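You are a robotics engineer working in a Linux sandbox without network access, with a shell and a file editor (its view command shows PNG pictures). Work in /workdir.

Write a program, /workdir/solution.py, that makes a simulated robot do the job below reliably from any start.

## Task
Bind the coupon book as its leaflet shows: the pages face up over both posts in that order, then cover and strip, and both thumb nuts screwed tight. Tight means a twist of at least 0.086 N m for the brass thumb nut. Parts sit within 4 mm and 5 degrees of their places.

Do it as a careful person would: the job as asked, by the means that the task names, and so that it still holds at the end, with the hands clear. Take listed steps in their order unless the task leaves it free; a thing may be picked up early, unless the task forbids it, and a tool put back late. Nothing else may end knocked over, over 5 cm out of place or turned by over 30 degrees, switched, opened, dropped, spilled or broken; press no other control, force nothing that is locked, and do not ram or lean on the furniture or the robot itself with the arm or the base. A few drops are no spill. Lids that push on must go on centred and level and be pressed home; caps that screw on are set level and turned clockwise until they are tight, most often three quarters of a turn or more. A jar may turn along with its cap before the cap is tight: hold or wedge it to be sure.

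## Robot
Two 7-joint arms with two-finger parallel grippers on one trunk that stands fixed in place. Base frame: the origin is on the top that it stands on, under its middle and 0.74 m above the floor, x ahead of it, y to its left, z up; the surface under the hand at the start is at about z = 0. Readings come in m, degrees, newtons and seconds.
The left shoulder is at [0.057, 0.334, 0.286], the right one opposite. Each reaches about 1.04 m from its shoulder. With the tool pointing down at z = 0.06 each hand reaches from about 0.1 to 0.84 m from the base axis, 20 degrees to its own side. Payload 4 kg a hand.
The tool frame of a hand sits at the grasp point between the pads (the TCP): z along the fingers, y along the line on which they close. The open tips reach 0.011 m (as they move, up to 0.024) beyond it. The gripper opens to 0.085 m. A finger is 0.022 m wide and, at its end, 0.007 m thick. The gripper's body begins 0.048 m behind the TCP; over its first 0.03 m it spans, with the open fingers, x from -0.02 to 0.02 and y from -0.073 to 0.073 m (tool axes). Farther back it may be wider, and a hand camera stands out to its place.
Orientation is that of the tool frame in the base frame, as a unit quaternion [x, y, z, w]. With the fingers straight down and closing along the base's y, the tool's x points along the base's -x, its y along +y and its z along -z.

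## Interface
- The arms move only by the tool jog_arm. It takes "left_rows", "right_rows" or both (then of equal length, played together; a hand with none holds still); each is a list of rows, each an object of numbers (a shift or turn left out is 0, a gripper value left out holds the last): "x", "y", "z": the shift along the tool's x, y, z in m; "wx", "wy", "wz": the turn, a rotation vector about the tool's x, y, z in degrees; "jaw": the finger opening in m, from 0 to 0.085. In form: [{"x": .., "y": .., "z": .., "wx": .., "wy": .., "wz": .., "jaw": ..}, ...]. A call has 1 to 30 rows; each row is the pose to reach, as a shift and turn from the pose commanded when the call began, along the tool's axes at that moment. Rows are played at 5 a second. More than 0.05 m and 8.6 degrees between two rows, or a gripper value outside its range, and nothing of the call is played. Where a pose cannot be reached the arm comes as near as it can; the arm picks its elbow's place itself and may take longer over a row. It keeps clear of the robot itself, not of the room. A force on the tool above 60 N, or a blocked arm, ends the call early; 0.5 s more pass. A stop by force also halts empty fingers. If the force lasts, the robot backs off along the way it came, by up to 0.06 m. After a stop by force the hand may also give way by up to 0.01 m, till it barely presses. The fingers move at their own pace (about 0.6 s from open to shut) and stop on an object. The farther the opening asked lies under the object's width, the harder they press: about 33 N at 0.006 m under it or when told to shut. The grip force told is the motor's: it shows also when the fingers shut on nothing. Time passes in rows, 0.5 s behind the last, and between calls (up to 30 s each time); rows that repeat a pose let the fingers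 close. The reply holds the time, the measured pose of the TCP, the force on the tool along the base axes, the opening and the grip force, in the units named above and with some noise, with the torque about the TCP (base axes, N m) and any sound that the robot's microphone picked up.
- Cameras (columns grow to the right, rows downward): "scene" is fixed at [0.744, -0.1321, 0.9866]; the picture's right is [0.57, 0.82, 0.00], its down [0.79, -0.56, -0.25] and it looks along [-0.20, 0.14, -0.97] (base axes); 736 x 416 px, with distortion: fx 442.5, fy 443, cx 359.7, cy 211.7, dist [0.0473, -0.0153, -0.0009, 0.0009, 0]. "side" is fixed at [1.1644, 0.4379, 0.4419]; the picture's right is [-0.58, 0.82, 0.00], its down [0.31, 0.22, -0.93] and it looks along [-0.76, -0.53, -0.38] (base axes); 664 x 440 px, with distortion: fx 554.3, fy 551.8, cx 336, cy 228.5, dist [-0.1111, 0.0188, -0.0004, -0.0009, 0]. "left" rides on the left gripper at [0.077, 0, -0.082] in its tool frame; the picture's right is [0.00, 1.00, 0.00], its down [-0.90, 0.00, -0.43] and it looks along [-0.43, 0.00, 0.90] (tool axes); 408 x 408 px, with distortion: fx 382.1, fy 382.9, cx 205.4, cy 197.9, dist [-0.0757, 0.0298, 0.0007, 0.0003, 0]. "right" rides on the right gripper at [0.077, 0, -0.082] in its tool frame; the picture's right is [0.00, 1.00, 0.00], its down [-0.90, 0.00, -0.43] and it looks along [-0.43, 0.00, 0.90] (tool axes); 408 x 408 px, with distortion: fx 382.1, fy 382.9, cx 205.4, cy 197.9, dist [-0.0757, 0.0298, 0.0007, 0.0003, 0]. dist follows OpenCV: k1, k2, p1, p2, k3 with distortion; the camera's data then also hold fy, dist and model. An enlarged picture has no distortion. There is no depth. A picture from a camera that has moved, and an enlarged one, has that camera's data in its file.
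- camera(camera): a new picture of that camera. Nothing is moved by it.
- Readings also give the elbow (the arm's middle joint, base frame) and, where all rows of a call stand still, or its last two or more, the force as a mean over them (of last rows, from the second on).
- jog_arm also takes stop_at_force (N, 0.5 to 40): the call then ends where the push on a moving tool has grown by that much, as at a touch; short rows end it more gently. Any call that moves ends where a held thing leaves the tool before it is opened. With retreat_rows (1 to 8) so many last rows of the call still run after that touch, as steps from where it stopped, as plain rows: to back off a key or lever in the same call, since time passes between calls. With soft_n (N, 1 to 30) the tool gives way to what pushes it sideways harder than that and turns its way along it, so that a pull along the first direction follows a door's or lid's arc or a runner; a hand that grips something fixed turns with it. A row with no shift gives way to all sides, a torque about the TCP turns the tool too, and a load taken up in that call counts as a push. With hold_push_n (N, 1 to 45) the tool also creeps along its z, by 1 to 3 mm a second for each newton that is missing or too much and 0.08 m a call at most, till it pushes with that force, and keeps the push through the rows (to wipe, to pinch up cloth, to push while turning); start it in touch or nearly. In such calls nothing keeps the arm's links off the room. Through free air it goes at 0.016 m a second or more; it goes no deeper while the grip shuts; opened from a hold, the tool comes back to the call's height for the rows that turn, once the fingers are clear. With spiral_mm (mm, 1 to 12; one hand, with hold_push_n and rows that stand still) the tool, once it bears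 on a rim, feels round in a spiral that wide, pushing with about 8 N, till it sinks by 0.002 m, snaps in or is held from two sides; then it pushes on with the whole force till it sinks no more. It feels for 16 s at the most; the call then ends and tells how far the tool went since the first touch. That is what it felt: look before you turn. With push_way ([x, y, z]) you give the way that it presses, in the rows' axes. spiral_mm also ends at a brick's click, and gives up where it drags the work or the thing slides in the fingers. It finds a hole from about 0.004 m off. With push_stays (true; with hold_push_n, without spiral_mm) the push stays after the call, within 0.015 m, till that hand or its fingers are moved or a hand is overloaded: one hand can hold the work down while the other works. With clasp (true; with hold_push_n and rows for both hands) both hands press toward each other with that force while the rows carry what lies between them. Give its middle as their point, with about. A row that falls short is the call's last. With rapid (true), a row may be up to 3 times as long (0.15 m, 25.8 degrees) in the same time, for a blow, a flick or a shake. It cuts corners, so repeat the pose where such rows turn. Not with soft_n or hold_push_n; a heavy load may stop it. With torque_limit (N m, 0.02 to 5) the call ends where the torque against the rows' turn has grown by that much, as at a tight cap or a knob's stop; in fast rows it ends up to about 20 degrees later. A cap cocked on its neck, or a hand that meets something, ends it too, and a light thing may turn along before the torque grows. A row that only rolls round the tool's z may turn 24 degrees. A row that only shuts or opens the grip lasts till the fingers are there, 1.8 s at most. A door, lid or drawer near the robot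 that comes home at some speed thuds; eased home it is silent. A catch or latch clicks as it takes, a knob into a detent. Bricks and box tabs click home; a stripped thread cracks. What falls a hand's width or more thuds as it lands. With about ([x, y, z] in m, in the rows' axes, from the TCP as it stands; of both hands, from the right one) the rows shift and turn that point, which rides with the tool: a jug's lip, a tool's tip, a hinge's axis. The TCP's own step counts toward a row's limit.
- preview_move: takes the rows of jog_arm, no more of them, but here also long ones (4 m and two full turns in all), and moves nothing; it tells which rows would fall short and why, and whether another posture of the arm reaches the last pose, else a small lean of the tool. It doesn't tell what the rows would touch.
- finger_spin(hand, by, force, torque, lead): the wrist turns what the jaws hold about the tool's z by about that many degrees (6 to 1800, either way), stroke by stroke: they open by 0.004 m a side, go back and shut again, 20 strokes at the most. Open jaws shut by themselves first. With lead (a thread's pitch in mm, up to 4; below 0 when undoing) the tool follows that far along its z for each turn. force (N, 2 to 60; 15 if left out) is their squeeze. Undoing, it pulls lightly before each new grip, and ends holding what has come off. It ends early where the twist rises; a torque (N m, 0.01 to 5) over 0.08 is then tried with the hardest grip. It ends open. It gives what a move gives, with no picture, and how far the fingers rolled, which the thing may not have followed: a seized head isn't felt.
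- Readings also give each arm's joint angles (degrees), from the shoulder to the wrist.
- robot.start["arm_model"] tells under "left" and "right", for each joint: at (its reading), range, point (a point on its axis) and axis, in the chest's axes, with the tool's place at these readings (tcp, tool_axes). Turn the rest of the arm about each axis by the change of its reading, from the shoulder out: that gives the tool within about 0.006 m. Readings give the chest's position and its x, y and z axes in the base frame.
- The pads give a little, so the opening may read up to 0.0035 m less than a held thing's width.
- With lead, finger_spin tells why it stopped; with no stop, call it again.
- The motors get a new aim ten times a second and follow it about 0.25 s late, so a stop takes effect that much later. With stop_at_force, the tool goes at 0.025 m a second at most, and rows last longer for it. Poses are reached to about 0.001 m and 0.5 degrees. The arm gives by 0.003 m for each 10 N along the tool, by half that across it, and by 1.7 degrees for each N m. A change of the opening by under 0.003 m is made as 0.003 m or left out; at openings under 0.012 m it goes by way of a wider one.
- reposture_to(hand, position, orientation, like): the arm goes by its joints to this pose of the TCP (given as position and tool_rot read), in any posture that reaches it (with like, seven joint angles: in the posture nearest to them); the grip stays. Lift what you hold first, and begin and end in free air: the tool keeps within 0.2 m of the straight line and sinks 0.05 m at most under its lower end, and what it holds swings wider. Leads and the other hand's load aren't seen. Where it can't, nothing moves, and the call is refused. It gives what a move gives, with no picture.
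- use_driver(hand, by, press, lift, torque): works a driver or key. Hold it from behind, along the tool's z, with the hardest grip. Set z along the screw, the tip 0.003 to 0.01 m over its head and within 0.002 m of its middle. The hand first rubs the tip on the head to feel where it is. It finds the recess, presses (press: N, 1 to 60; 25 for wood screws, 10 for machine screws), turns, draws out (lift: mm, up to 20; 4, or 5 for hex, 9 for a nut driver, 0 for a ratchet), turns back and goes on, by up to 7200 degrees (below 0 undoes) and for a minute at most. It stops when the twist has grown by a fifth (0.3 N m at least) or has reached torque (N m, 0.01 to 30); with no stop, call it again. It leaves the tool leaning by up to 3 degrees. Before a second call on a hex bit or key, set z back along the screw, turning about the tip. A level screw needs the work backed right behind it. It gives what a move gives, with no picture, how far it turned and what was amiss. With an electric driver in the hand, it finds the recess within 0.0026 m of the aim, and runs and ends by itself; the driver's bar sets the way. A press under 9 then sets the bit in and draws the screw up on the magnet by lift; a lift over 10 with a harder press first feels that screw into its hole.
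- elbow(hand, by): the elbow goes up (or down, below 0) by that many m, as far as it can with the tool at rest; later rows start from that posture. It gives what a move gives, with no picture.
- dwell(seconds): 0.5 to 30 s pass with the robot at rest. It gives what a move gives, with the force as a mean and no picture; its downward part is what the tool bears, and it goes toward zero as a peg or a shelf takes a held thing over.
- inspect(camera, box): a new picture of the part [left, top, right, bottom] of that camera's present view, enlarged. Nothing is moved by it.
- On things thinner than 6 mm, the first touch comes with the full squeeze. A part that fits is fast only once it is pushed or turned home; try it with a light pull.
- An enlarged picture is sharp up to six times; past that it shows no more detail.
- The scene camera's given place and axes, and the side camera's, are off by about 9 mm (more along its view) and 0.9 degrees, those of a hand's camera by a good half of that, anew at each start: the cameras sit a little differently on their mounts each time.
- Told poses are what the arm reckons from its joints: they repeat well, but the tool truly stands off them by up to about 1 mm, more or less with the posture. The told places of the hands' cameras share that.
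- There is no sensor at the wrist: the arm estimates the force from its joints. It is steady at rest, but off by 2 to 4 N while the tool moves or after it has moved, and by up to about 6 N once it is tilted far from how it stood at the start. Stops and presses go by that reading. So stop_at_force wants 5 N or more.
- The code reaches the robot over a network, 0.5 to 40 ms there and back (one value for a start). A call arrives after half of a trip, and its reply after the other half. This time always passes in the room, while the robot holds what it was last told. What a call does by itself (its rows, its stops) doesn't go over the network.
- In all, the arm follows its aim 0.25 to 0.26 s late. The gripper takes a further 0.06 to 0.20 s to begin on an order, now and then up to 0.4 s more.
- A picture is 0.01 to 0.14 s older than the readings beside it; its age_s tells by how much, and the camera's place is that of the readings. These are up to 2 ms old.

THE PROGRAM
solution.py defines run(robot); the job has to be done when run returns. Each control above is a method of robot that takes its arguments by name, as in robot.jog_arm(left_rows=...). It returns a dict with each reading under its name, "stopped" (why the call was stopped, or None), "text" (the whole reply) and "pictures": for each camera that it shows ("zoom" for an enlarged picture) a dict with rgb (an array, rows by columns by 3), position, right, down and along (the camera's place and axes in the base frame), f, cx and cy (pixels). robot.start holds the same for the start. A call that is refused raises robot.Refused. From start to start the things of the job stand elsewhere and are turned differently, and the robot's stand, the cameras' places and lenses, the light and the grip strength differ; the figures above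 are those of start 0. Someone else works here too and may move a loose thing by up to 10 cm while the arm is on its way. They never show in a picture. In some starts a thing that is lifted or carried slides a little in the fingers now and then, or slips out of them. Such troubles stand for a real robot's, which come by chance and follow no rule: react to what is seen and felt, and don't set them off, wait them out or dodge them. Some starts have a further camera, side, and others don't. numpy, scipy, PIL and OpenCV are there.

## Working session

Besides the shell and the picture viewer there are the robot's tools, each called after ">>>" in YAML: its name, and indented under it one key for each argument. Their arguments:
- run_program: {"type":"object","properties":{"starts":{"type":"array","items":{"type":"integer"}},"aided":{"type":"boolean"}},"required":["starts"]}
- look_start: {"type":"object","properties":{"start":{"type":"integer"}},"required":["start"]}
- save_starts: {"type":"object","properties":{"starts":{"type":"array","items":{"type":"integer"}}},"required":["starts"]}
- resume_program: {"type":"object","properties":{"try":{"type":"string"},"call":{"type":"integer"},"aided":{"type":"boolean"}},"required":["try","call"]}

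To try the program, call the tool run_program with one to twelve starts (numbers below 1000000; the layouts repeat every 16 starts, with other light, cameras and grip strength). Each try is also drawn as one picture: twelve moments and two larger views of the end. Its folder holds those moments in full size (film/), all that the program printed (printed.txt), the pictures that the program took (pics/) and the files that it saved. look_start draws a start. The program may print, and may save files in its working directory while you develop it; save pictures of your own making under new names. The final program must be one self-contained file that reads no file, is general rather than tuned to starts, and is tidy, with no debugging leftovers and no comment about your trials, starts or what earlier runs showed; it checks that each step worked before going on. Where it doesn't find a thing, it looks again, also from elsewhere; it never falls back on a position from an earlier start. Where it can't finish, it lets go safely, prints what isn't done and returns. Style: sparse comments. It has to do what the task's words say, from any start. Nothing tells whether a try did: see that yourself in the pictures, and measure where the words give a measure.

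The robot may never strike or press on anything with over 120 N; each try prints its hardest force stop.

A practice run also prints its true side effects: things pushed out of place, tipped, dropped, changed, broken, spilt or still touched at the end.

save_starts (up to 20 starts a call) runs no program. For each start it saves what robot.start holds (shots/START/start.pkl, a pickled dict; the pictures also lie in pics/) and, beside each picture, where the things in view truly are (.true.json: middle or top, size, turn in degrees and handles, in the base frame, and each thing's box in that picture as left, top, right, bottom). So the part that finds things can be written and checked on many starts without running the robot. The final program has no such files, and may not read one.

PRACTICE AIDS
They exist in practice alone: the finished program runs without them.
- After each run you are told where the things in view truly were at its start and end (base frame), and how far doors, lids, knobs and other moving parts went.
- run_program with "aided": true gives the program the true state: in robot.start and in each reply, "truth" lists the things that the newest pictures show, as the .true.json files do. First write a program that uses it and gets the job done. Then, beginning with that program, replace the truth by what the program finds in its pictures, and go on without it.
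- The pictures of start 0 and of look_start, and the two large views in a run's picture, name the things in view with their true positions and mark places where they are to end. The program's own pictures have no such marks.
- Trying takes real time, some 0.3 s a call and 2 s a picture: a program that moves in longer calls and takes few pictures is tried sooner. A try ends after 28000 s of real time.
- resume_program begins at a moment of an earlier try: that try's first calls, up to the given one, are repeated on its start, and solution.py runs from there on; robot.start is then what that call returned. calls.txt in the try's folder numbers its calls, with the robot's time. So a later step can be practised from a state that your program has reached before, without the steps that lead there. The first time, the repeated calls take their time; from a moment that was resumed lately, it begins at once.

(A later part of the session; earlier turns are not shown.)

```bash
cd /workdir; sed -n 1,430p dev/p3_task.py
```

```text
# ---------------------------------------------------------------- the job

CARRY = 0.085
# With a tip, the part is not yet fit for the posts: it is laid down again, the hand tipped so many degrees.
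Grasp = namedtuple('Grasp', 'pose width cost tip')


class Unfinished(Exception):
    pass


def agreed_mount(views, poses, height):
    """Set the views' mount so that the poses seen in each become one, at the given height."""
    relative = [inverse(view.pose) @ T for view, T in zip(views, poses)]
    centre = np.mean([T[:2, 3] for T in poses], axis=0)

    def place(x):
        return level(centre + x[6:8], height, heading(poses[0]) + np.degrees(x[8]))

    def misfit(x):
        errors = [untwist(inverse(place(x)) @ view.told @ twist(x[:6]) @ T) for view, T in zip(views, relative)]
        return np.r_[(np.array(errors) * [1, 1, 0.3, 0.02, 0.02, 0.05]).ravel() / (0.3 * MM),
                     x[:3] / (6 * MM), x[3:6] / 0.012]

    x = least_squares(misfit, np.zeros(9), loss='soft_l1', x_scale=0.001).x
    views[0].mount[:] = x[:6]
    return place(x)


def see_back(view, near, span):
    """The back's pose, or None. The jig's blocks are easily taken for its ends, so the posts decide."""
    best, most = None, 0.55
    for _, guess in view.spot(BACK, near[:2, 3], span, BOARD_TOP + BACK.thick / 2):
        guess = guess @ turn('z', 180 * (guess[:2, 0] @ near[:2, 0] < 0))
        for x in (0, 4, -4, 8, -8, 12, -12):
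            T, _ = fit(BACK, guess @ shift(x * MM), [view], reaches=(5, 4, 3, 2, 1.5), slack=(5, 10, 10, 1, 1, 15))
            T, met = fit(Posts(), T, [view], reaches=(1.5, 1.5, 1, 0.7, 0.7), slack=(3, 3, 3, 2, 2, 2))
            if met > most:
                best, most = T, met
            if most > 0.75:
                break
    note('back view', None if best is None else best[:3, 3] * 1000, most)  # dev
    return best


def crossing(views, points):
    """Where the cameras' rays through these points come nearest to each other."""
    a, b = np.zeros((3, 3)), np.zeros(3)
    for view, point in zip(views, points):
        ray = point - view.pose[:3, 3]
        across = np.eye(3) - np.outer(ray, ray) / (ray @ ray)
        a, b = a + across, b + across @ point
    return np.linalg.solve(a + 0.001 * np.eye(3), b + 0.001 * np.mean(points, axis=0))


def walnut_shows(view, T):
    """Whether the strip's colour is seen where it is thought to lie."""
    points = [[x * MM, y * MM, 0] for x in (-5, 0, 5) for y in (-26, -11, -7, -3, 3, 7, 11, 26)]
    hsv = cv2.cvtColor(view.sample(view.rgb, view.project(apply(T, points))[None]) / 255, cv2.COLOR_RGB2HSV)
    return np.mean((STRIP.layers(hsv)[0] > 0.2) & (abs(hsv[..., 0] - 16) < 11)) > 0.65


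def best_small(part, starts, views):
    """The best credible fit of the strip or a nut from these starts, and the share of its edges met."""
    best, most = starts[0], 0.0
    for start in starts:
        T, _ = fit(part, start, views, reaches=(4, 4, 3, 3, 2.5, 2), slack=(6, 6, 10, 15, 20, 20))
        T, met = fit(part, T, views, reaches=(2.5, 2, 1.5, 1, 0.7), slack=(4, 4, 6, 12, 12, 12))
        if met > most and 2 * MM < T[2, 3] < 55 * MM and (part is NUT or all(walnut_shows(view, T) for view in views)):
            best, most = T, met
        if most > 0.85:
            break
    return best, most


def fit_small(part, views, guesses):
    """The pose of the strip or a nut that lies anyhow and is roughly seen at a guess in each view, or None."""
    centres = [T[:3, 3] for T in guesses]
    if part is STRIP:
        first, second = map(heading, guesses)
        along = turn('z', first + wrap(2 * (second - first)) / 4)
        ways = [along @ turn('x', slope) @ turn('y', tip) for slope in (0, 22, -22, 45, -45) for tip in range(0, 180, 30)]
    else:
        ways = [np.eye(4)] + [turn('z', angle) @ turn('y', 90) for angle in range(0, 180, 30)]
    places = crossing(views, centres), np.mean(centres, axis=0)
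    T, met = best_small(part, [shift(*place) @ way for way in ways for place in places], views)
    if part is STRIP and met:
        T, met = best_small(part, [T @ shift(y=y * MM) for y in (0, 3, -3, 6, -6, 10, -10)], views)
    note('fit', part.name, T[:3, 3] * 1000, heading(T, 1), lean(T), np.array([met]))  # dev
    if met < (0.6 if part is STRIP else 0.45):
        return None
    return T @ FLIP if T[2, 2] < 0 else T


def bore_shade(view, T):
    """How bright the middle of the nut's end that faces the camera is, against the ring around it."""
    end = np.sign(apply(inverse(T), view.pose[:3, 3])[2]) * NUT_BODY / 2
    rings = np.array([view.project(apply(T, at_height(circle(0, 0, r * MM, 24), end))) for r in (1.2, 4.4)])
    inner, outer = view.sample(view.rgb, rings)[..., 1] + 4
    return float(np.median(inner / outer))


def fit_around(part, seat, view, slack, spread=0, lifts=(0,), reaches=(2, 1.5, 1, 0.7, 0.5)):
    """The part's best fit from starts up to spread mm round its seat and so many mm above it, and the share met."""
    best, most = seat, 0.0
    for x, y in sorted(itertools.product(range(-spread, spread + 1), repeat=2), key=np.linalg.norm):
        for z in lifts:
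            T, met = fit(part, seat @ shift(x * MM, y * MM, z * MM), [view], reaches=reaches, slack=slack)
            if met > most:
                best, most = T, met
        if most > 0.72:
            break
    note('around', part.name, apply(inverse(seat), best[:3, 3]) * 1000, lean(best), most, (x, y))  # dev
    return best, most


def from_above(T, yaw, x, depth, width):
    """The upright tool, x mm ahead of the part's middle and with its fingertips depth mm below it."""
    return upright(T[:2, 3], T[2, 3] - depth * MM + tip_reach(width), yaw) @ shift(x * MM)


def sheet_grasps(part, T):
    reach = tip_reach(WIDTH)
    for x, depth in itertools.product((46, 40, 32, 22), (7.5, 5)):
        G = T @ shift(x * MM, 0, part.thick / 2 + reach - depth * MM) @ FLIP
        yield Grasp(G, WIDTH, abs(x - 46) / 20 + (7.5 - depth) / 4, None)
    # A sheet that lies flat is only caught by the corners of the pads.
    for x, tip in itertools.product((48, 38, 25, 10), (17, -15)):
        G = T @ shift(x * MM, 0, -part.thick / 2 - 0.5 * MM) @ FLIP @ turn('y', tip)
        yield Grasp(G @ shift(np.sign(tip) * 11 * MM, 0, -reach), WIDTH, 1.5 + abs(x - 48) / 20 + (tip < 0) / 4, None)


def strip_grasps(part, T):
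    for yaw in heading(T, 1) + np.array([-90, 90]):
        for x in (0, 3, -3, 6, -6):
            if lean(T) < 15:
                G = T @ turn('z', yaw - heading(T, 1) + 90) @ FLIP @ shift(x * MM, 0, 2.5 * MM - tip_reach(WIDTH))
                yield Grasp(G, WIDTH, abs(x) / 8, None)
            elif abs(T[2, 1]) < 0.2 and (lean(T) > 75 or abs(wrap(yaw - heading(T, 2))) < 90):
                yield Grasp(from_above(T, yaw, x, 4.5, WIDTH), WIDTH, abs(x - 3) / 8, np.clip(lean(T) - 40, 0, 62))
        # With an end propped up or hemmed in, it is first moved by its sides.
        width = part.length if abs(T[2, 0]) < 0.7 else part.thick
        for x in (0, 8, -8, 16, -16):
            yield Grasp(from_above(T, yaw + 90, x, 2.5, width), width, 5 + abs(x) / 16, 0)


def nut_grasps(part, T):
    around = np.arange(0, 360, 15)
    if lean(T) < 20:
        for yaw, x in itertools.product(around, (0, -2, 2, -4, 4, -6, 6)):
            yield Grasp(from_above(T, yaw, x, 3, part.width), part.width, abs(x) / 8, None)
        return
    for yaw in [heading(T, 2)] if lean(T) < 160 else around[::2]:
        for x in (5, 3, 1, -1):
            yield Grasp(from_above(T, yaw, x, 5, part.width), part.width, abs(x - 5) / 8, np.clip(lean(T) - 28, 0, 62))
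    # In a tight place any grip will do to move it out.
    for side, x in itertools.product((0, 90, 180, 270), (0, 5, -5, 9, -9)):
        width = NUT_HEIGHT if side % 180 and lean(T) < 160 else part.width
        yield Grasp(from_above(T, heading(T, 2) + side, x, 4, width), width, 5 + abs(x) / 8, 0)


def grasps(part, T, far=False):
    """The ways to take the part. A small one that lies far out may be fetched nearer with the hand leaning."""
    for grasp in (nut_grasps if part is NUT else strip_grasps if part is STRIP else sheet_grasps)(part, T):
        yield grasp
        reach = tip_reach(grasp.width)
        for tip in (-25, -15, 15, 25) if far and part in SMALL else ():
            corner = grasp.pose @ shift(-np.sign(tip) * 7 * MM, 0, reach) @ turn('y', tip)
            yield Grasp(corner @ shift(np.sign(tip) * 11 * MM, 0, -reach), grasp.width, grasp.cost + 1 + abs(tip) / 25,
                        min((grasp.tip or 0) + tip, 62))


class Binder:
    def __init__(self, robot):
        self.robot = robot
        self.hands = [Hand(robot, 'left'), Hand(robot, 'right')]
        # The site is where the book lay at first; the board and the leaflet are reckoned from it.
        self.site = self.book = None
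        self.stack = BOARD_TOP + BACK.thick
        self.scene_error = np.zeros(2)
        self.scene_views, self.loose, self.homes = [], [], {}
        self.top, self.carried, self.book_checked = BACK, None, False

    # ---- getting about

    def unfold(self, hand):
        """Turn the wrist over, so that it can roll far both ways from how it works."""
        hand.lift(HIGH + 0.02)
        for goal in (hand.rest, shift(0.08, -0.06 * hand.side, 0.03) @ hand.rest, raised(hand.rest, 0.08)):
            try:
                hand.call('reposture_to', position=goal[:3, 3].tolist(), like=[-45, 15, -45, 85, -160, -85, -15],
                          orientation=Rotation.from_matrix(goal[:3, :3]).as_quat().tolist())
            except self.robot.Refused:
                continue
            if not hand.folded():
                hand.parked = hand.move(hand.rest)
                return
        raise Unfinished(f'the {hand.name} arm could not take its working posture')

    def gate(self, z):
        """Over the book, where a hand can rise and sink clear of the leaflet."""
        return upright(apply(self.site, [-0.03, 0, 0]), z, heading(self.site))

    def park(self, hand):
        if not hand.parked:
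            hand.lift(CARRY)
            hand.parked = hand.move(self.gate(0.2), self.gate(HIGH - 0.03), hand.rest, jaw=0.085, step=48 * MM)
        if not hand.parked or hand.folded():
            self.unfold(hand)

    def travel(self, hand, goal, jaw=None):
        """Bring the hand to goal over the top of everything on the board."""
        for other in self.hands:
            if other is not hand or hand.folded() and not hand.holds():
                self.park(other)
        if hand.parked:
            hand.parked = False
            hand.move(self.gate(HIGH - 0.03), self.gate(0.2), step=48 * MM)
        up = [raised(T, CARRY - T[2, 3]) for T in (hand.aim, goal) if T[2, 3] < CARRY - MM]
        return hand.move(*up, goal, jaw=jaw, step=25 * MM if hand.holds() else 40 * MM)

    def nearest_hand(self, T):
        def cost(hand):
            reach = apart(T[:2, 3], hand.shoulder)
            return reach + ramp(reach, 0.7, 0.76) - 0.04 * (not hand.parked) + 0.06 * hand.misses

        return min(self.hands, key=cost)

    def obstacles(self, beside):
        """Boxes that the hand keeps off, as (pose, half sizes)."""
        site, book = (level(T[:2, 3], 0, heading(T)) for T in (self.site, self.book))
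        boxes = [(site, (1, 1, 0)), (site @ shift(-0.03), (0.17, 0.4, BOARD_TOP)), (book, (0.079, 0.037, JIG_TOP)),
                 (book, (0.077, 0.033, self.stack)), (book @ shift(HOLE_X), (8 * MM, 0.027, self.stack + STRIP.thick)),
                 (site @ shift(0.15) @ turn('y', 27) @ shift(0.1, 0, 0.15), (0.1, 0.35, 0.16))]
        boxes += [(book @ shift(*hole), (NUT_RADIUS, NUT_RADIUS, 0.055)) for hole in BACK.holes]
        boxes += [(level(T[:2, 3], 0, heading(T)), (0.045, 0.021, BATTEN_TOP)) for T in self.homes.values()]
        boxes += [(shift(*xy), (9 * MM, 9 * MM, BOARD_TOP + 15 * MM)) for xy in self.loose if apart(xy, beside) > 14 * MM]
        return boxes

    def clearance(self, T, jaws, beside):
        """The least distance between the hand at T and the things round the part at beside."""
        body = [[x, y, -0.048] for x in (-0.02, 0.02) for y in (-0.073, 0, 0.073)]
        body += [[x, y, z] for x, z in ((0.06, -0.08), (0.1, -0.07), (0.11, -0.095)) for y in (-0.03, 0.03)]
        body += [[*xy, z] for xy in circle(0, 0, 0.05, 8) for z in (-0.15, -0.23, -0.33)]
        body += [[x, y * (max(jaws) / 2 + 0.02), -0.01] for x in (-0.013, 0.013) for y in (-1, 1)]
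        points = np.vstack([apply(T, body)] + [fingertips(T, jaw) for jaw in jaws])
        least = np.inf
        for box, half in self.obstacles(beside):
            local = apply(inverse(box), points)
            out = abs(local) - half
            # Only a box's top counts, and standing just above it is no fault.
            above = local[:, 2] - half[2]
            out[:, 2] = above + 6 * MM * (above > 0)
            least = min(least, out.max(1).min())
        return least

    # ---- finding

    def scene(self, point=None, size=None):
        for hand in self.hands:
            self.park(hand)
        lens = self.robot.start['pictures']['scene']
        box = [0, 0, *lens['rgb'].shape[1::-1]]
        if point is not None:
            box = zoom_box(lens, apply(inverse(View(lens).pose), point), size)
        picture = self.robot.inspect(camera='scene', box=box)['pictures']['zoom']
        keep_picture(None, picture)  # dev
        view = View(picture)
        view.told = shift(*-self.scene_error) @ view.told
        return view

    def workspace(self, points):
        """The board and the table round it, without the leaflet and the floor."""
        x, y, _ = np.moveaxis(apply(inverse(self.site), points), -1, 0)
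        return (x > -0.235) & (x < 0.15) & (abs(y) < 0.55)

    def find_book(self):
        view = self.scene()
        for _, T in view.spot(BACK, (0.45, 0), 0.45, self.stack, count=3, cell=4 * MM):
            pages = [view.spot(page, T[:2, 3], 0.35, BATTEN_TOP, cell=4 * MM) for page in PAGES[:3]]
            if sum(found[0][1][:2, 0] @ T[:2, 0] for found in pages if found) < 0:
                T = T @ turn('z', 180)
            self.site = self.book = T
            if all(self.calibrate(hand) for hand in sorted(self.hands, key=lambda hand: hand.side)):
                self.scene_error = T[:2, 3] - self.book[:2, 3]
                view.told = shift(*-self.scene_error) @ view.told
                self.scene_views = [view]
                return
        raise Unfinished('the back with its posts was not found')

    def calibrate(self, hand):
        """Look at the back from several sides: this gives the camera's true place, and the posts'."""
        height = BOARD_TOP + BACK.thick / 2
        book, views, poses = self.book, [], []
        for x, y, z, roll in ((0, 0, 0.14, 0), (0, 0, 0.11, 80), (0, 0, 0.11, -80), (-0.01, 0.04, 0.11, 0),
                              (0.008, 0, 0.07, 0)):
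            goal = upright(apply(book, [x, y, 0]), z, heading(book))
            roll = np.clip(hand.roll(goal) + roll, -130, 170) - hand.roll(goal)
            self.travel(hand, goal @ turn('z', hand.side * roll), jaw=0.085)
            view = hand.look()
            T = see_back(view, book, 0.07 if views else 0.12)
            if T is not None:
                views.append(view)
                poses.append(T)
                book = level(T[:2, 3], height, heading(T)) if len(views) == 1 else book
        if len(views) < 4:
            return False
        T = agreed_mount(views, poses, height)
        T, met = fit(Posts(), T, views, reaches=(1.5, 1, 0.7, 0.7, 0.5), slack=(5, 5, 0.05, 0.1, 0.1, 5), calibrate=True)
        note('mount', hand.name, hand.mount[:3] * 1000, np.degrees(hand.mount[3:]), T[:3, 3] * 1000, heading(T), met)  # dev
        self.site = self.book = hand.book = level(T[:2, 3], height, heading(T))
        return met > 0.55

    def follow_book(self, hand):
        """The board is loose: look whether the book still lies where it did."""
        self.travel(hand, self.gate(0.13), jaw=0.085)
        view = hand.look()
        if self.top is BACK:
            T = see_back(view, self.book, 0.12)
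        else:
            T = self.fit_sheet(self.top, view, self.book[:2, 3], 0.12, self.stack - self.top.thick / 2)
        note('book', None if T is None else ((T - hand.book)[:2, 3] * 1000, heading(inverse(hand.book) @ T)))  # dev
        self.book_checked = T is not None
        if T is None:
            return
        self.book = level(T[:2, 3], self.book[2, 3], heading(T))
        for either in self.hands:
            if max(map(apart, apply(self.book, BACK.holes), apply(either.book, BACK.holes))) > 2 * MM:
                either.book = self.book

    def candidates(self, part, fresh):
        """Where the scene camera sees something like the part, best first."""
        small = part in SMALL
        spots = [apply(self.site, [-0.04, y, 0]) for y in ((0, -0.3, 0.3) if small else (0,))]
        if fresh or len(self.scene_views) != len(spots):
            self.scene_views = [self.scene(spot, 0.42 if small else 1.0) for spot in spots]
        found = []
        for view, spot in zip(self.scene_views, spots):
            found += view.spot(part, spot, 0.26 if small else 0.5, 0.016, self.workspace, count=4,
                               cell=None if small else 4 * MM)
        places = []
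        for score, T in sorted(found, key=lambda pair: 0.6 * (part is NUT and self.by_post(pair[1], 0.022)) - pair[0]):
            if all(apart(T[:2, 3], other[:2, 3]) > 16 * MM for other in places):
                places.append(T)
                note('candidate', part.name, round(score, 2), T[:3, 3] * 1000, heading(T))  # dev
        return places

    def find(self, part, near=None):
        """The hand that is over the part, and the part's pose as that hand sees it."""
        measure = self.measure_small if part in SMALL else self.measure_sheet
        if near is not None:
            hand = self.nearest_hand(near)
            T = measure(hand, part, near, 0.08)
            if T is not None:
                return hand, T
        for fresh in (near is not None or part in SMALL, True):
            places = self.candidates(part, fresh)
            if part in SMALL:
                self.loose = [T[:2, 3] for T in (places if part is NUT else self.candidates(NUT, False))[:2]]
            for guess in places[:4 if fresh else 1]:
                hand = self.nearest_hand(guess)
                T = measure(hand, part, guess, 0.05)
                if T is not None:
                    return hand, T
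        for y in (0, 0.13, -0.13, 0.26, -0.26, 0.39, -0.39):
            for x in (0.05, -0.05, -0.16):
                guess = self.site @ shift(x, y)
                hand = self.nearest_hand(guess)
                T = measure(hand, part, guess, 0.09)
                if T is not None:
                    return hand, T
        raise Unfinished(f'the {part.name} was not found')

    def fit_sheet(self, part, view, centre, span, height=BATTEN_TOP):
        best, most = None, 0.5
        for _, guess in view.spot(part, centre, span, height, self.workspace):
            other_way = guess @ shift(2 * part.mark[:, 0].mean()) @ turn('z', 180)
            for start, dz in itertools.product((guess, other_way), (0, -9 * MM, 12 * MM)):
                T, _ = fit(part, view.slide(start, height + dz), [view], reaches=(8, 7, 6, 5, 4, 3), slack=[14] * 6)
                T, met = fit(part, T, [view], reaches=(4, 3, 2, 1.5, 1, 0.7), slack=[10] * 6)
                note('sheet', part.name, T[:3, 3] * 1000, heading(T), lean(T), met)  # dev
                if met > most:
                    best, most = T, met
                if most > 0.75:
                    break
        return best

    def measure_sheet(self, hand, part, guess, span):
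        for _ in range(2):
            self.travel(hand, hand.hover(guess[:2, 3], 0.13, heading(guess)), jaw=0.085)
            view = hand.look()
            T = self.fit_sheet(part, view, guess[:2, 3], 0.11)
            if T is None or apart(T[:2, 3], guess[:2, 3]) < 0.035:
                return T
            guess = T
        return T

    def measure_small(self, hand, part, guess, span):
        over = hand.hover(guess[:2, 3] - 0.025 * self.site[:2, 0], 0.12, heading(self.site))
        self.travel(hand, over, jaw=0.085)
        wide = hand.look()
        seen = [(score, self.onto_book(wide, T))
                for score, T in wide.spot(part, guess[:2, 3], span, 0.014, self.workspace, count=4)]
        note('small', part.name, [(round(s, 2), T[:3, 3] * 1000) for s, T in seen])  # dev
        seen.sort(key=lambda pair: 3 * apart(pair[1][:2, 3], guess[:2, 3]) - pair[0])
        for score, rough in seen[:3 if self.by_post(guess, 0.06) else 2]:
            T, views = self.from_both_sides(hand, part, rough, 40)
            if T is None and score > 0.45:
                T, views = self.from_both_sides(hand, part, rough, 100)
            if T is not None and part is STRIP:
                return T
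            if T is not None and not self.by_post(T, 8 * MM):
                return self.open_end_down(hand, T, views)
        return None

    def from_both_sides(self, hand, part, rough, angle):
        """The small part's pose, or None, and the two close views that gave it."""
        size, stray = (0.1, 0.02) if part is STRIP else (0.07, 0.013)
        views, guesses = [], []
        for side in (-angle, angle):
            views.append(self.look_from(hand, rough[:3, 3], heading(self.site) + side, size))
            spotted = views[-1].spot(part, rough[:2, 3], stray, rough[2, 3])
            if not spotted:
                return None, views
            guesses.append(spotted[0][1])
        return fit_small(part, views, guesses), views

    def onto_book(self, view, T):
```

```bash
cd /workdir; sed -n 430,830p dev/p3_task.py
```

```text
    def onto_book(self, view, T):
        """Where a small part that is seen at T lies, if the book is under it."""
        high = view.slide(T, self.stack + 5 * MM)
        return high if BACK.box(*apply(inverse(self.book), high[:3, 3])[:2]) else T

    def by_post(self, T, reach):
        return min(apart(T[:2, 3], post) for post in apply(self.book, BACK.holes)) < reach

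    def look_from(self, hand, point, yaw, size):
        """A close picture of point, with the camera out toward yaw."""
        goal = upright(point, max(CARRY, point[2] + 0.05), yaw) @ shift(-0.01)
        self.travel(hand, hand.hover(goal[:2, 3], goal[2, 3], yaw))
        return hand.look(point, size)

    def open_end_down(self, hand, T, views):
        """Turn the nut's frame so that its bore lies on the -z side."""
        if lean(T) < 45:
            shades = [bore_shade(view, T) for view in views]
            note('shade top', shades)  # dev
            return T @ FLIP if min(shades) < 0.6 else T
        ends = sorted((T, T @ FLIP), key=lambda end: hand.strain(upright(T[:2, 3], 0, heading(end, 2))))
        shades = []
        for end in ends:
            ahead = apply(end, [0, 0, 0.016])
            if ahead[2] < self.stack and BACK.box(*apply(inverse(self.book), ahead)[:2]):
                # The book hides this end: it is the open one unless the other is.
                shades.append(0.7)
                continue
            view = self.look_from(hand, ahead, heading(end, 2), 0.08)
            shades.append(bore_shade(view, fit(NUT, end, [view], reaches=(1.5, 1, 0.7), slack=(1, 1, 1, 3, 3, 3))[0]))
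            note('shade end', shades)  # dev
            if shades[-1] < 0.5:
                break
        return ends[int(np.argmin(shades))] @ FLIP

    # ---- picking up

    def pick(self, hand, part, T, attempt):
        """Take the part and lift it. Gives the grasp and the part's pose in the tool's frame, which may be None."""
        options = []
        for grasp in grasps(part, T, apart(T[:2, 3], hand.shoulder) > EASY_REACH):
            room = self.clearance(grasp.pose, (grasp.width, grasp.width + 11 * MM), T[:2, 3])
            crowding = 2 * ramp(-room, -4 * MM, 0) + 6 * ramp(-room, -1 * MM, 4 * MM)
            options.append((hand.strain(grasp.pose) + grasp.cost + crowding, crowding, grasp))
        least = min(crowding for _, crowding, _ in options)
        options = [grasp for _, crowding, grasp in sorted(options, key=lambda option: option[0]) if crowding < least + 5]
        grasp = options[2 * (attempt // 2) % len(options)]
        G, opening = grasp.pose, grasp.width + 11 * MM
        note('grasp', part.name, G[:3, 3] * 1000, heading(G), lean(G @ FLIP), 'room', self.clearance(G, (grasp.width, opening), T[:2, 3]) * 1000, 'roll', hand.roll(G), 'of', len(options), grasp[1:])  # dev
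        back_off = (22 if part in SMALL else 16) * MM
        if not self.travel(hand, G @ shift(z=-back_off), jaw=opening):
            return grasp, None
        seen, met = fit(part, T, [hand.look_at(part, T)], reaches=(2, 1.5, 1, 0.7), slack=(1.5, 1.5, 1.5, 2, 2, 2))
        note('still there', (seen - T)[:3, 3] * 1000, met)  # dev
        if met < 0.35 and attempt % 3 < 2:
            return grasp, None
        if met > 0.6:
            G, T = (shift(*(seen - T)[:2, 3]) @ pose for pose in (G, T))
        hand.anchor()
        # The open fingers are shorter: go as deep as they will be when shut, to feel the ground.
        growth = tip_reach(grasp.width) - tip_reach(opening)
        if hand.feel(G @ shift(z=3 * MM - back_off), G @ shift(z=growth)):
            hand.move(G)
        else:
            short = -apply(inverse(G), hand.pose[:3, 3])[2] + growth
            note('touched early', short * 1000)  # dev
            if short > 4 * MM:
                hand.move(G @ shift(z=-back_off - 10 * MM))
                return grasp, None
            hand.move(G @ shift(z=-short))
        if not hand.clasp(grasp.width):
            hand.let_go()
            return grasp, None
        held = inverse(hand.pose) @ T
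        held[1, 3] = 0
        self.carried = hand, part, held
        hand.move(raised(hand.aim, 15 * MM), step=8 * MM)
        return grasp, held if hand.holds() else None

    def held_pose(self, hand, part, held, views):
        """How the part lies in the fingers now: its pose in the tool's frame, or None."""
        if not hand.holds():
            return None
        slack = (3, 1, 1.5, 3, 3, 3) if part in SMALL else (6, 2, 6, 3, 8, 3)
        best, most = None, 0.4
        for tip, x, z in itertools.product((0, -12, 12), (0, -4, 4, -9, 9), (0, 3, -3)):
            start = shift(x * MM, 0, z * MM) @ shift(*held[:3, 3]) @ turn('y', tip) @ shift(*-held[:3, 3]) @ held
            T, met = fit(part, hand.pose @ start, views, reaches=(3, 2, 1.5, 1, 0.7, 0.5), slack=slack)
            worth = met - 0.02 * np.hypot(x, z) - 0.005 * abs(tip)
            if worth > most:
                best, most = T, worth
            if met > 0.72 and best is T:
                break
        if best is None:
            return None
        best = inverse(hand.pose) @ best
        if part is NUT:
            # The fingers hide its sides, so its distance can't be seen.
            sight = best[:3, 3] - apply(inverse(hand.pose), views[0].pose[:3, 3])
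            best[:3, 3] += sight * (held[2, 3] - best[2, 3]) / sight[2]
        note('held', part.name, best[:3, 3] * 1000, np.degrees(untwist(best @ FLIP)[3:]), most, (x, z, tip), 'was', held[:3, 3] * 1000)  # dev
        return best

    def lay_down(self, hand, part, held, tip=0.0):
        """Put the held part back, or on a free spot of the board with the hand tipped so far. Gives the spot."""
        width = hand.width
        spots = [(x, y) for x in (-0.13, -0.11, -0.15) for y in (0, 0.03, -0.03)] if part in SMALL else []
        spots += [(x, hand.side * y) for x in (-0.08, 0.0) for y in (-0.31, 0.31)]
        options = [(0, self.homes[part] @ inverse(held), self.homes[part][:3, 3])] if part in self.homes else []
        for x, y in spots:
            spot = apply(self.site, [x, y, 0])
            room = min([apart(spot, xy) for xy in self.loose if apart(xy, hand.pose[:2, 3]) > 20 * MM] + [0.06])
            for yaw in heading(self.site) + np.arange(0, 360, 30 if part in SMALL else 360):
                G = upright(spot, 0, yaw) @ turn('y', tip)
                G = shift(*(spot - apply(G, held[:3, 3]))[:2]) @ G
                lowest = min(fingertips(G, width)[:, 2].min() - 2 * MM, apply(G @ held, part.hull)[:, 2].min())
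                G = raised(G, BOARD_TOP - lowest)
                room_hand = self.clearance(G, (width, width + 11 * MM), hand.pose[:2, 3])
                # Tipped outward the wrist would straighten, and tipped inward reach its end.
                wrist = abs(tip) / 60 * abs(abs(wrap(yaw - hand.bearing(G))) - 105) / 30
                crowding = 8 * ramp(-room_hand, -7 * MM, 0) + 4 * ramp(-room, -0.06, -0.03)
                again = 0 if tip else min(hand.strain(grasp.pose) + grasp.cost for grasp in grasps(part, G @ held))
                options.append((hand.strain(G) + wrist + crowding + again + abs(y), G, spot))
        options.sort(key=lambda option: option[0])
        for _, G, spot in options[:16]:
            over = upright(G[:2, 3], CARRY, heading(G, 1) + 90)
            above = raised(G, 35 * MM)
            note('lay', _, G[:3, 3] * 1000, heading(over), hand.roll(G))  # dev
            if not self.travel(hand, over):
                if not hand.holds():
                    break
                continue
            if not hand.reaches(raised(G, 60 * MM), G):
                continue
            if hand.move(raised(G, 60 * MM), above, raised(G, 12 * MM), step=25 * MM):
                hand.wait()
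                hand.feel(raised(G, -6 * MM), force=7, step=2 * MM)
                hand.move(raised(hand.aim, 0.4 * MM))
                hand.grip(width + 8 * MM)
                hand.move(hand.aim @ shift(z=-25 * MM), raised(G, 70 * MM), over, step=25 * MM)
                return level(spot, 0, heading(self.site))
            hand.move(raised(G, 70 * MM), over)
            if not hand.holds():
                break
        if hand.holds():
            if tip:
                return self.lay_down(hand, part, held)
            raise Unfinished(f'no place was found to put the {part.name} down')
        return level(hand.pose[:2, 3], 0, heading(self.site))

    # ---- binding

    def sight_posts(self, hand, view, posts):
        """The posts' tips as this view has them, for the back has some play in its jig. None if they don't show."""
        ends = Posts(posts)
        T, met = fit_around(ends, hand.book, view, (1.5, 1.5, 0.7, 0.3, 0.1, 1), 3, reaches=(1.5, 1.2, 1, 0.7, 0.5, 0.4))
        return apply(T, ends.tips) if met > 0.55 else None

    def look_at_posts(self, hand, part):
        close = hand.look(apply(hand.book, Posts().tips).mean(0), 0.08)
        return [close] if part in SMALL else [close, hand.look(settled=True)]

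    def over(self, hand, part, held, tips, gap):
        """The tool's pose that holds the part level, its holes this far above the tips."""
        T = level(tips.mean(0), tips[:, 2].mean() + part.thick / 2 + gap, heading(hand.book))
        if part is NUT:
            return T @ turn('z', -90 - heading(inverse(held), 1)) @ inverse(held)
        T = level(T[:2, 3], T[2, 3], np.degrees(np.arctan2(*(tips[1] - tips[0])[1::-1])) - 90)
        G = T @ shift(-part.holes[0, 0]) @ inverse(held)
        return T @ turn('z', 180) @ inverse(held) if part is STRIP and G[:2, 0] @ T[:2, 0] < 0 else G

    def align(self, hand, part, held, posts):
        """Sight the held part and the posts together, and come down to just above them.

        Gives the part's pose in the tool's frame, the posts' tips and the tool's pose at first touch.
        """
        expected = apply(hand.book, Posts(posts).tips)
        aside = shift(*(-12 * MM * hand.book[:3, 0]))
        for _ in range(4):
            if not self.travel(hand, aside @ self.over(hand, part, held, expected, 14 * MM)):
                return None
            views = self.look_at_posts(hand, part)
            before, held = held, self.held_pose(hand, part, held, views)
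            if held is None or lean(held @ FLIP) > 30:
                return None
            self.carried = hand, part, held
            change = untwist(inverse(before) @ held)
            if np.linalg.norm(change[:3]) < 3 * MM and np.linalg.norm(change[3:5]) < 0.05:
                break
        tips = self.sight_posts(hand, views[0], posts)
        if tips is None and not self.book_checked:
            return None
        tips = expected if tips is None else tips
        hand.book = shift(*(tips - expected).mean(0)[:2]) @ hand.book
        touch = self.over(hand, part, held, tips, 0)
        for gap in (8, 5, 2.5):
            hand.anchor()
            if not hand.move(raised(touch, gap * MM), step=5 * MM):
                return None
        hand.anchor()
        return held, tips, touch

    def thread(self, hand, part, held, posts):
        """Lower the held part over the posts, and let go if it is over them."""
        for _ in range(3):
            aligned = self.align(hand, part, held, posts)
            if aligned is None:
                return
            held, tips, touch = aligned
            if part is NUT:
                self.lower_nut(hand, touch)
            # A nut is never lifted again: if the thread has hold of it, the book would come along.
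            if part is NUT or self.lower_plate(hand, part, held, tips, touch):
                hand.let_go()
                return
            hand.move(raised(touch, 10 * MM), step=8 * MM)

    def lower_plate(self, hand, part, held, tips, touch):
        top = tips[:, 2].mean()
        room = fingertips(touch, part.width)[:, 2].min() - max(self.stack, JIG_TOP) - MM
        hand.feel(raised(touch, 0.7 * MM), raised(touch, -min(top - self.stack - 0.5 * MM, room)), force=7, step=2.5 * MM)
        held = self.held_pose(hand, part, held, [hand.look_at(part, shift(*tips.mean(0)), 0.08)])
        if held is None:
            return False
        holes = apply(hand.pose @ held, part.holes)
        sunk = top - holes[:, 2].max() + part.thick / 2
        note('sunk', sunk * 1000, 'holes', (holes.mean(0) - tips.mean(0))[:2] * 1000)  # dev
        return sunk > 2.2 * MM and apart(holes.mean(0), tips.mean(0)) < 2.5 * MM

    def lower_nut(self, hand, touch):
        """Over its post the nut sinks about 3 mm. If it stands on the post's tip, the hand feels round."""
        hand.feel(raised(touch, 0.7 * MM), step=1.5 * MM)
        # The thread taking hold may end the first push early.
        for _ in range(2):
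            hand.feel(raised(touch, -7 * MM), force=7, step=1.5 * MM)
            note('sunk', (touch - hand.pose)[2, 3] * 1000)  # dev
            if not hand.holds() or touch[2, 3] - hand.pose[2, 3] > 1.9 * MM:
                return
        hand.search(3)

    def seat(self, hand, part):
        """Where the plate belongs."""
        return level(apply(hand.book, [HOLE_X - part.holes[0, 0], 0, 0]), self.stack + part.thick / 2, heading(hand.book))

    def sight_plate(self, hand, part):
        """The pose of a plate that was let go on or near the book, or None."""
        seat = self.seat(hand, part)
        self.travel(hand, upright(apply(hand.book, [0.03, 0, 0]), CARRY, heading(seat)), jaw=0.085)
        view = hand.look_at(part, seat)
        if part is STRIP:
            T, met = fit_around(STRIP, seat, view, (3, 3, 5, 5, 5, 3), 1, lifts=(0, 4, 8))
            return T if met > 0.5 and walnut_shows(view, T) else self.measure_small(hand, part, seat, 0.04)
        T = self.fit_sheet(part, view, seat[:2, 3], 0.05, seat[2, 3])
        return self.measure_sheet(hand, part, seat, 0.05) if T is None else T

    def seated(self, hand, part):
        """Whether the plate lies over both posts. It is pressed down if it hangs."""
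        for _ in range(3):
            T = self.sight_plate(hand, part)
            if T is None:
                return False
            holes = apply(inverse(self.seat(hand, part)) @ T, part.holes)
            off = holes[holes[:, 1].argsort()] - part.holes
            note('seated', part.name, off.ravel() * 1000, lean(T))  # dev
            if abs(off[:, :2]).max() > 2.5 * MM:
                return False
            if off[:, 2].max() < 1.8 * MM and lean(T) < 3:
                return True
            spot = apply(hand.book, [HOLE_X - (0 if part is STRIP else 0.016), 0, 0])
            press = upright(spot, self.stack + part.thick + tip_reach(0), heading(hand.book))
            self.travel(hand, raised(press, 35 * MM), jaw=0.0)
            hand.feel(raised(press, -2 * MM), force=8)
            hand.move(raised(press, 35 * MM))
        return False

    def nut_gap(self, hand, post):
        """How far the nut on this post stands above the strip, or None if there is none."""
        for yaw in (0, 40, -40):
            if yaw:
                self.follow_book(hand)
            seat = self.seat(hand, STRIP)
            self.travel(hand, upright(seat[:2, 3], CARRY + 10 * MM, heading(seat) + yaw), jaw=0.085)
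            view = hand.look(raised(seat, 5 * MM)[:3, 3], 0.08)
            strip, met = fit_around(STRIP, seat, view, (1.5, 1.5, 0.5, 0.5, 0.5, 1.5), 3)
            if met < 0.45:
                continue
            hand.book = level(apply(strip, [-HOLE_X, 0, 0]), hand.book[2, 3], heading(strip))
            seat = strip @ shift(*STRIP.holes[post]) @ shift(z=(STRIP.thick + NUT_HEIGHT) / 2)
            T, met = fit_around(NUT, seat, view, (0.7, 0.7, 3, 2, 2, 1), lifts=(0, 2, 4, 7))
            if met > 0.45 and apart(T[:2, 3], seat[:2, 3]) < 2.5 * MM:
                return T[2, 3] - seat[2, 3]
        return None

    def spin(self, hand, post, by, torque):
        """Turn the nut on this post. True if its twist rose to the torque."""
        G = upright(apply(hand.book, BACK.holes[post]), self.stack + STRIP.thick + 4 * MM + tip_reach(NUT.width), 0)
        roll = 50 - 80 * hand.side * np.sign(by)
        G = G @ turn('z', hand.side * (roll - hand.roll(G)))
        if apart(hand.aim[:2, 3], G[:2, 3]) > 4 * MM or hand.aim[2, 3] > G[2, 3] + 10 * MM:
            self.travel(hand, raised(G, 22 * MM), jaw=NUT.width + 10 * MM)
            hand.anchor()
            if not hand.feel(raised(G, 16 * MM), G):
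                hand.move(raised(G, 22 * MM))
                return False
        else:
            hand.unwind(roll)
            hand.move(G)
        hand.anchor()
        hand.move(G)
        reply = hand.call('finger_spin', by=by, force=15, torque=torque, lead=0.8 * np.sign(by))
        note('spin', by, torque, reply.get('fingers rolled'), reply['stopped'], hand.pose[:3, 3] * 1000, lean(hand.pose @ FLIP), reply[hand.name + '_joint angles'], reply['time_s'])  # dev
        hand.unwind(np.clip(hand.wound(), -100, 180))
        return 'twist' in (reply['stopped'] or '')

    def tighten(self, hand, post):
        """Run the nut down and tighten it. False if it is not on the post."""
        jammed = False
        for _ in range(3):
            if self.nut_gap(hand, post) is None:
                return False
            if jammed:
                self.spin(hand, post, -200, 0.25)
            stopped = any(self.spin(hand, post, 720, 0.12) for _ in range(4))
            if stopped:
                self.spin(hand, post, 60, 0.16)
            gap = self.nut_gap(hand, post)
            jammed = stopped and gap is not None and gap > 2.5 * MM
            if stopped and gap is not None and not jammed:
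                return True
        raise Unfinished('a thumb nut would not screw tight')

    def fetch(self, part, near, attempt):
        """Pick the part up lying level, standing it up first if need be. Gives (hand, held, place)."""
        for _ in range(5):
            hand, T = self.find(part, near)
            on_battens = abs(T[2, 3] - BATTEN_TOP - part.thick / 2) < 1.5 * MM and lean(T) < 2
            if part not in SMALL and on_battens and apart(T[:2, 3], self.book[:2, 3]) > 0.07:
                self.homes[part] = T
            grasp, held = self.pick(hand, part, T, attempt)
            if held is None or grasp.tip is None:
                return hand, held, T
            near = self.lay_down(hand, part, held, grasp.tip)
        return hand, None, near

    def bind(self, part, posts):
        """Put the part on the posts, trying again wherever it has got to. Gives the hand that did it."""
        near, self.book_checked = None, False
        for hand in self.hands:
            hand.misses = 0
        for attempt in range(12):
            hand, held, near = self.fetch(part, near, attempt)
            if held is None:
                hand.misses += 1
                continue
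            self.thread(hand, part, held, posts)
            if hand.holds():
                hand.lift(CARRY)
                near = self.lay_down(*self.carried)
            else:
                near = level(apply(hand.pose, held[:3, 3]), 0, heading(self.site))
                if self.tighten(hand, *posts) if part is NUT else self.seated(hand, part):
                    return hand
            self.follow_book(hand)
        raise Unfinished(f'the {part.name} would not go over the posts')

    def run(self):
        for hand in self.hands:
            self.unfold(hand)
        self.find_book()
        for sheet in PAGES + [COVER]:
            self.bind(sheet, [0, 1])
            self.top, self.stack = sheet, self.stack + sheet.thick
        self.bind(STRIP, [0, 1])
        self.bind(NUT, [0])
        hand = self.bind(NUT, [1])
        if not self.spin(hand, 0, 90, 0.12):
            self.tighten(hand, 0)

    def withdraw(self):
        """Put down what is still held, and take both hands away."""
        if self.carried and self.carried[0].holds():
            self.carried[0].lift(CARRY)
            self.lay_down(*self.carried)
        for hand in self.hands if self.site is not None else ():
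            self.park(hand)


def run(robot):
    binder = Binder(robot)
    for step in (binder.run, binder.withdraw):
        try:
            step()
        except (Unfinished, robot.Refused) as trouble:
            print('Not done:', trouble)
```

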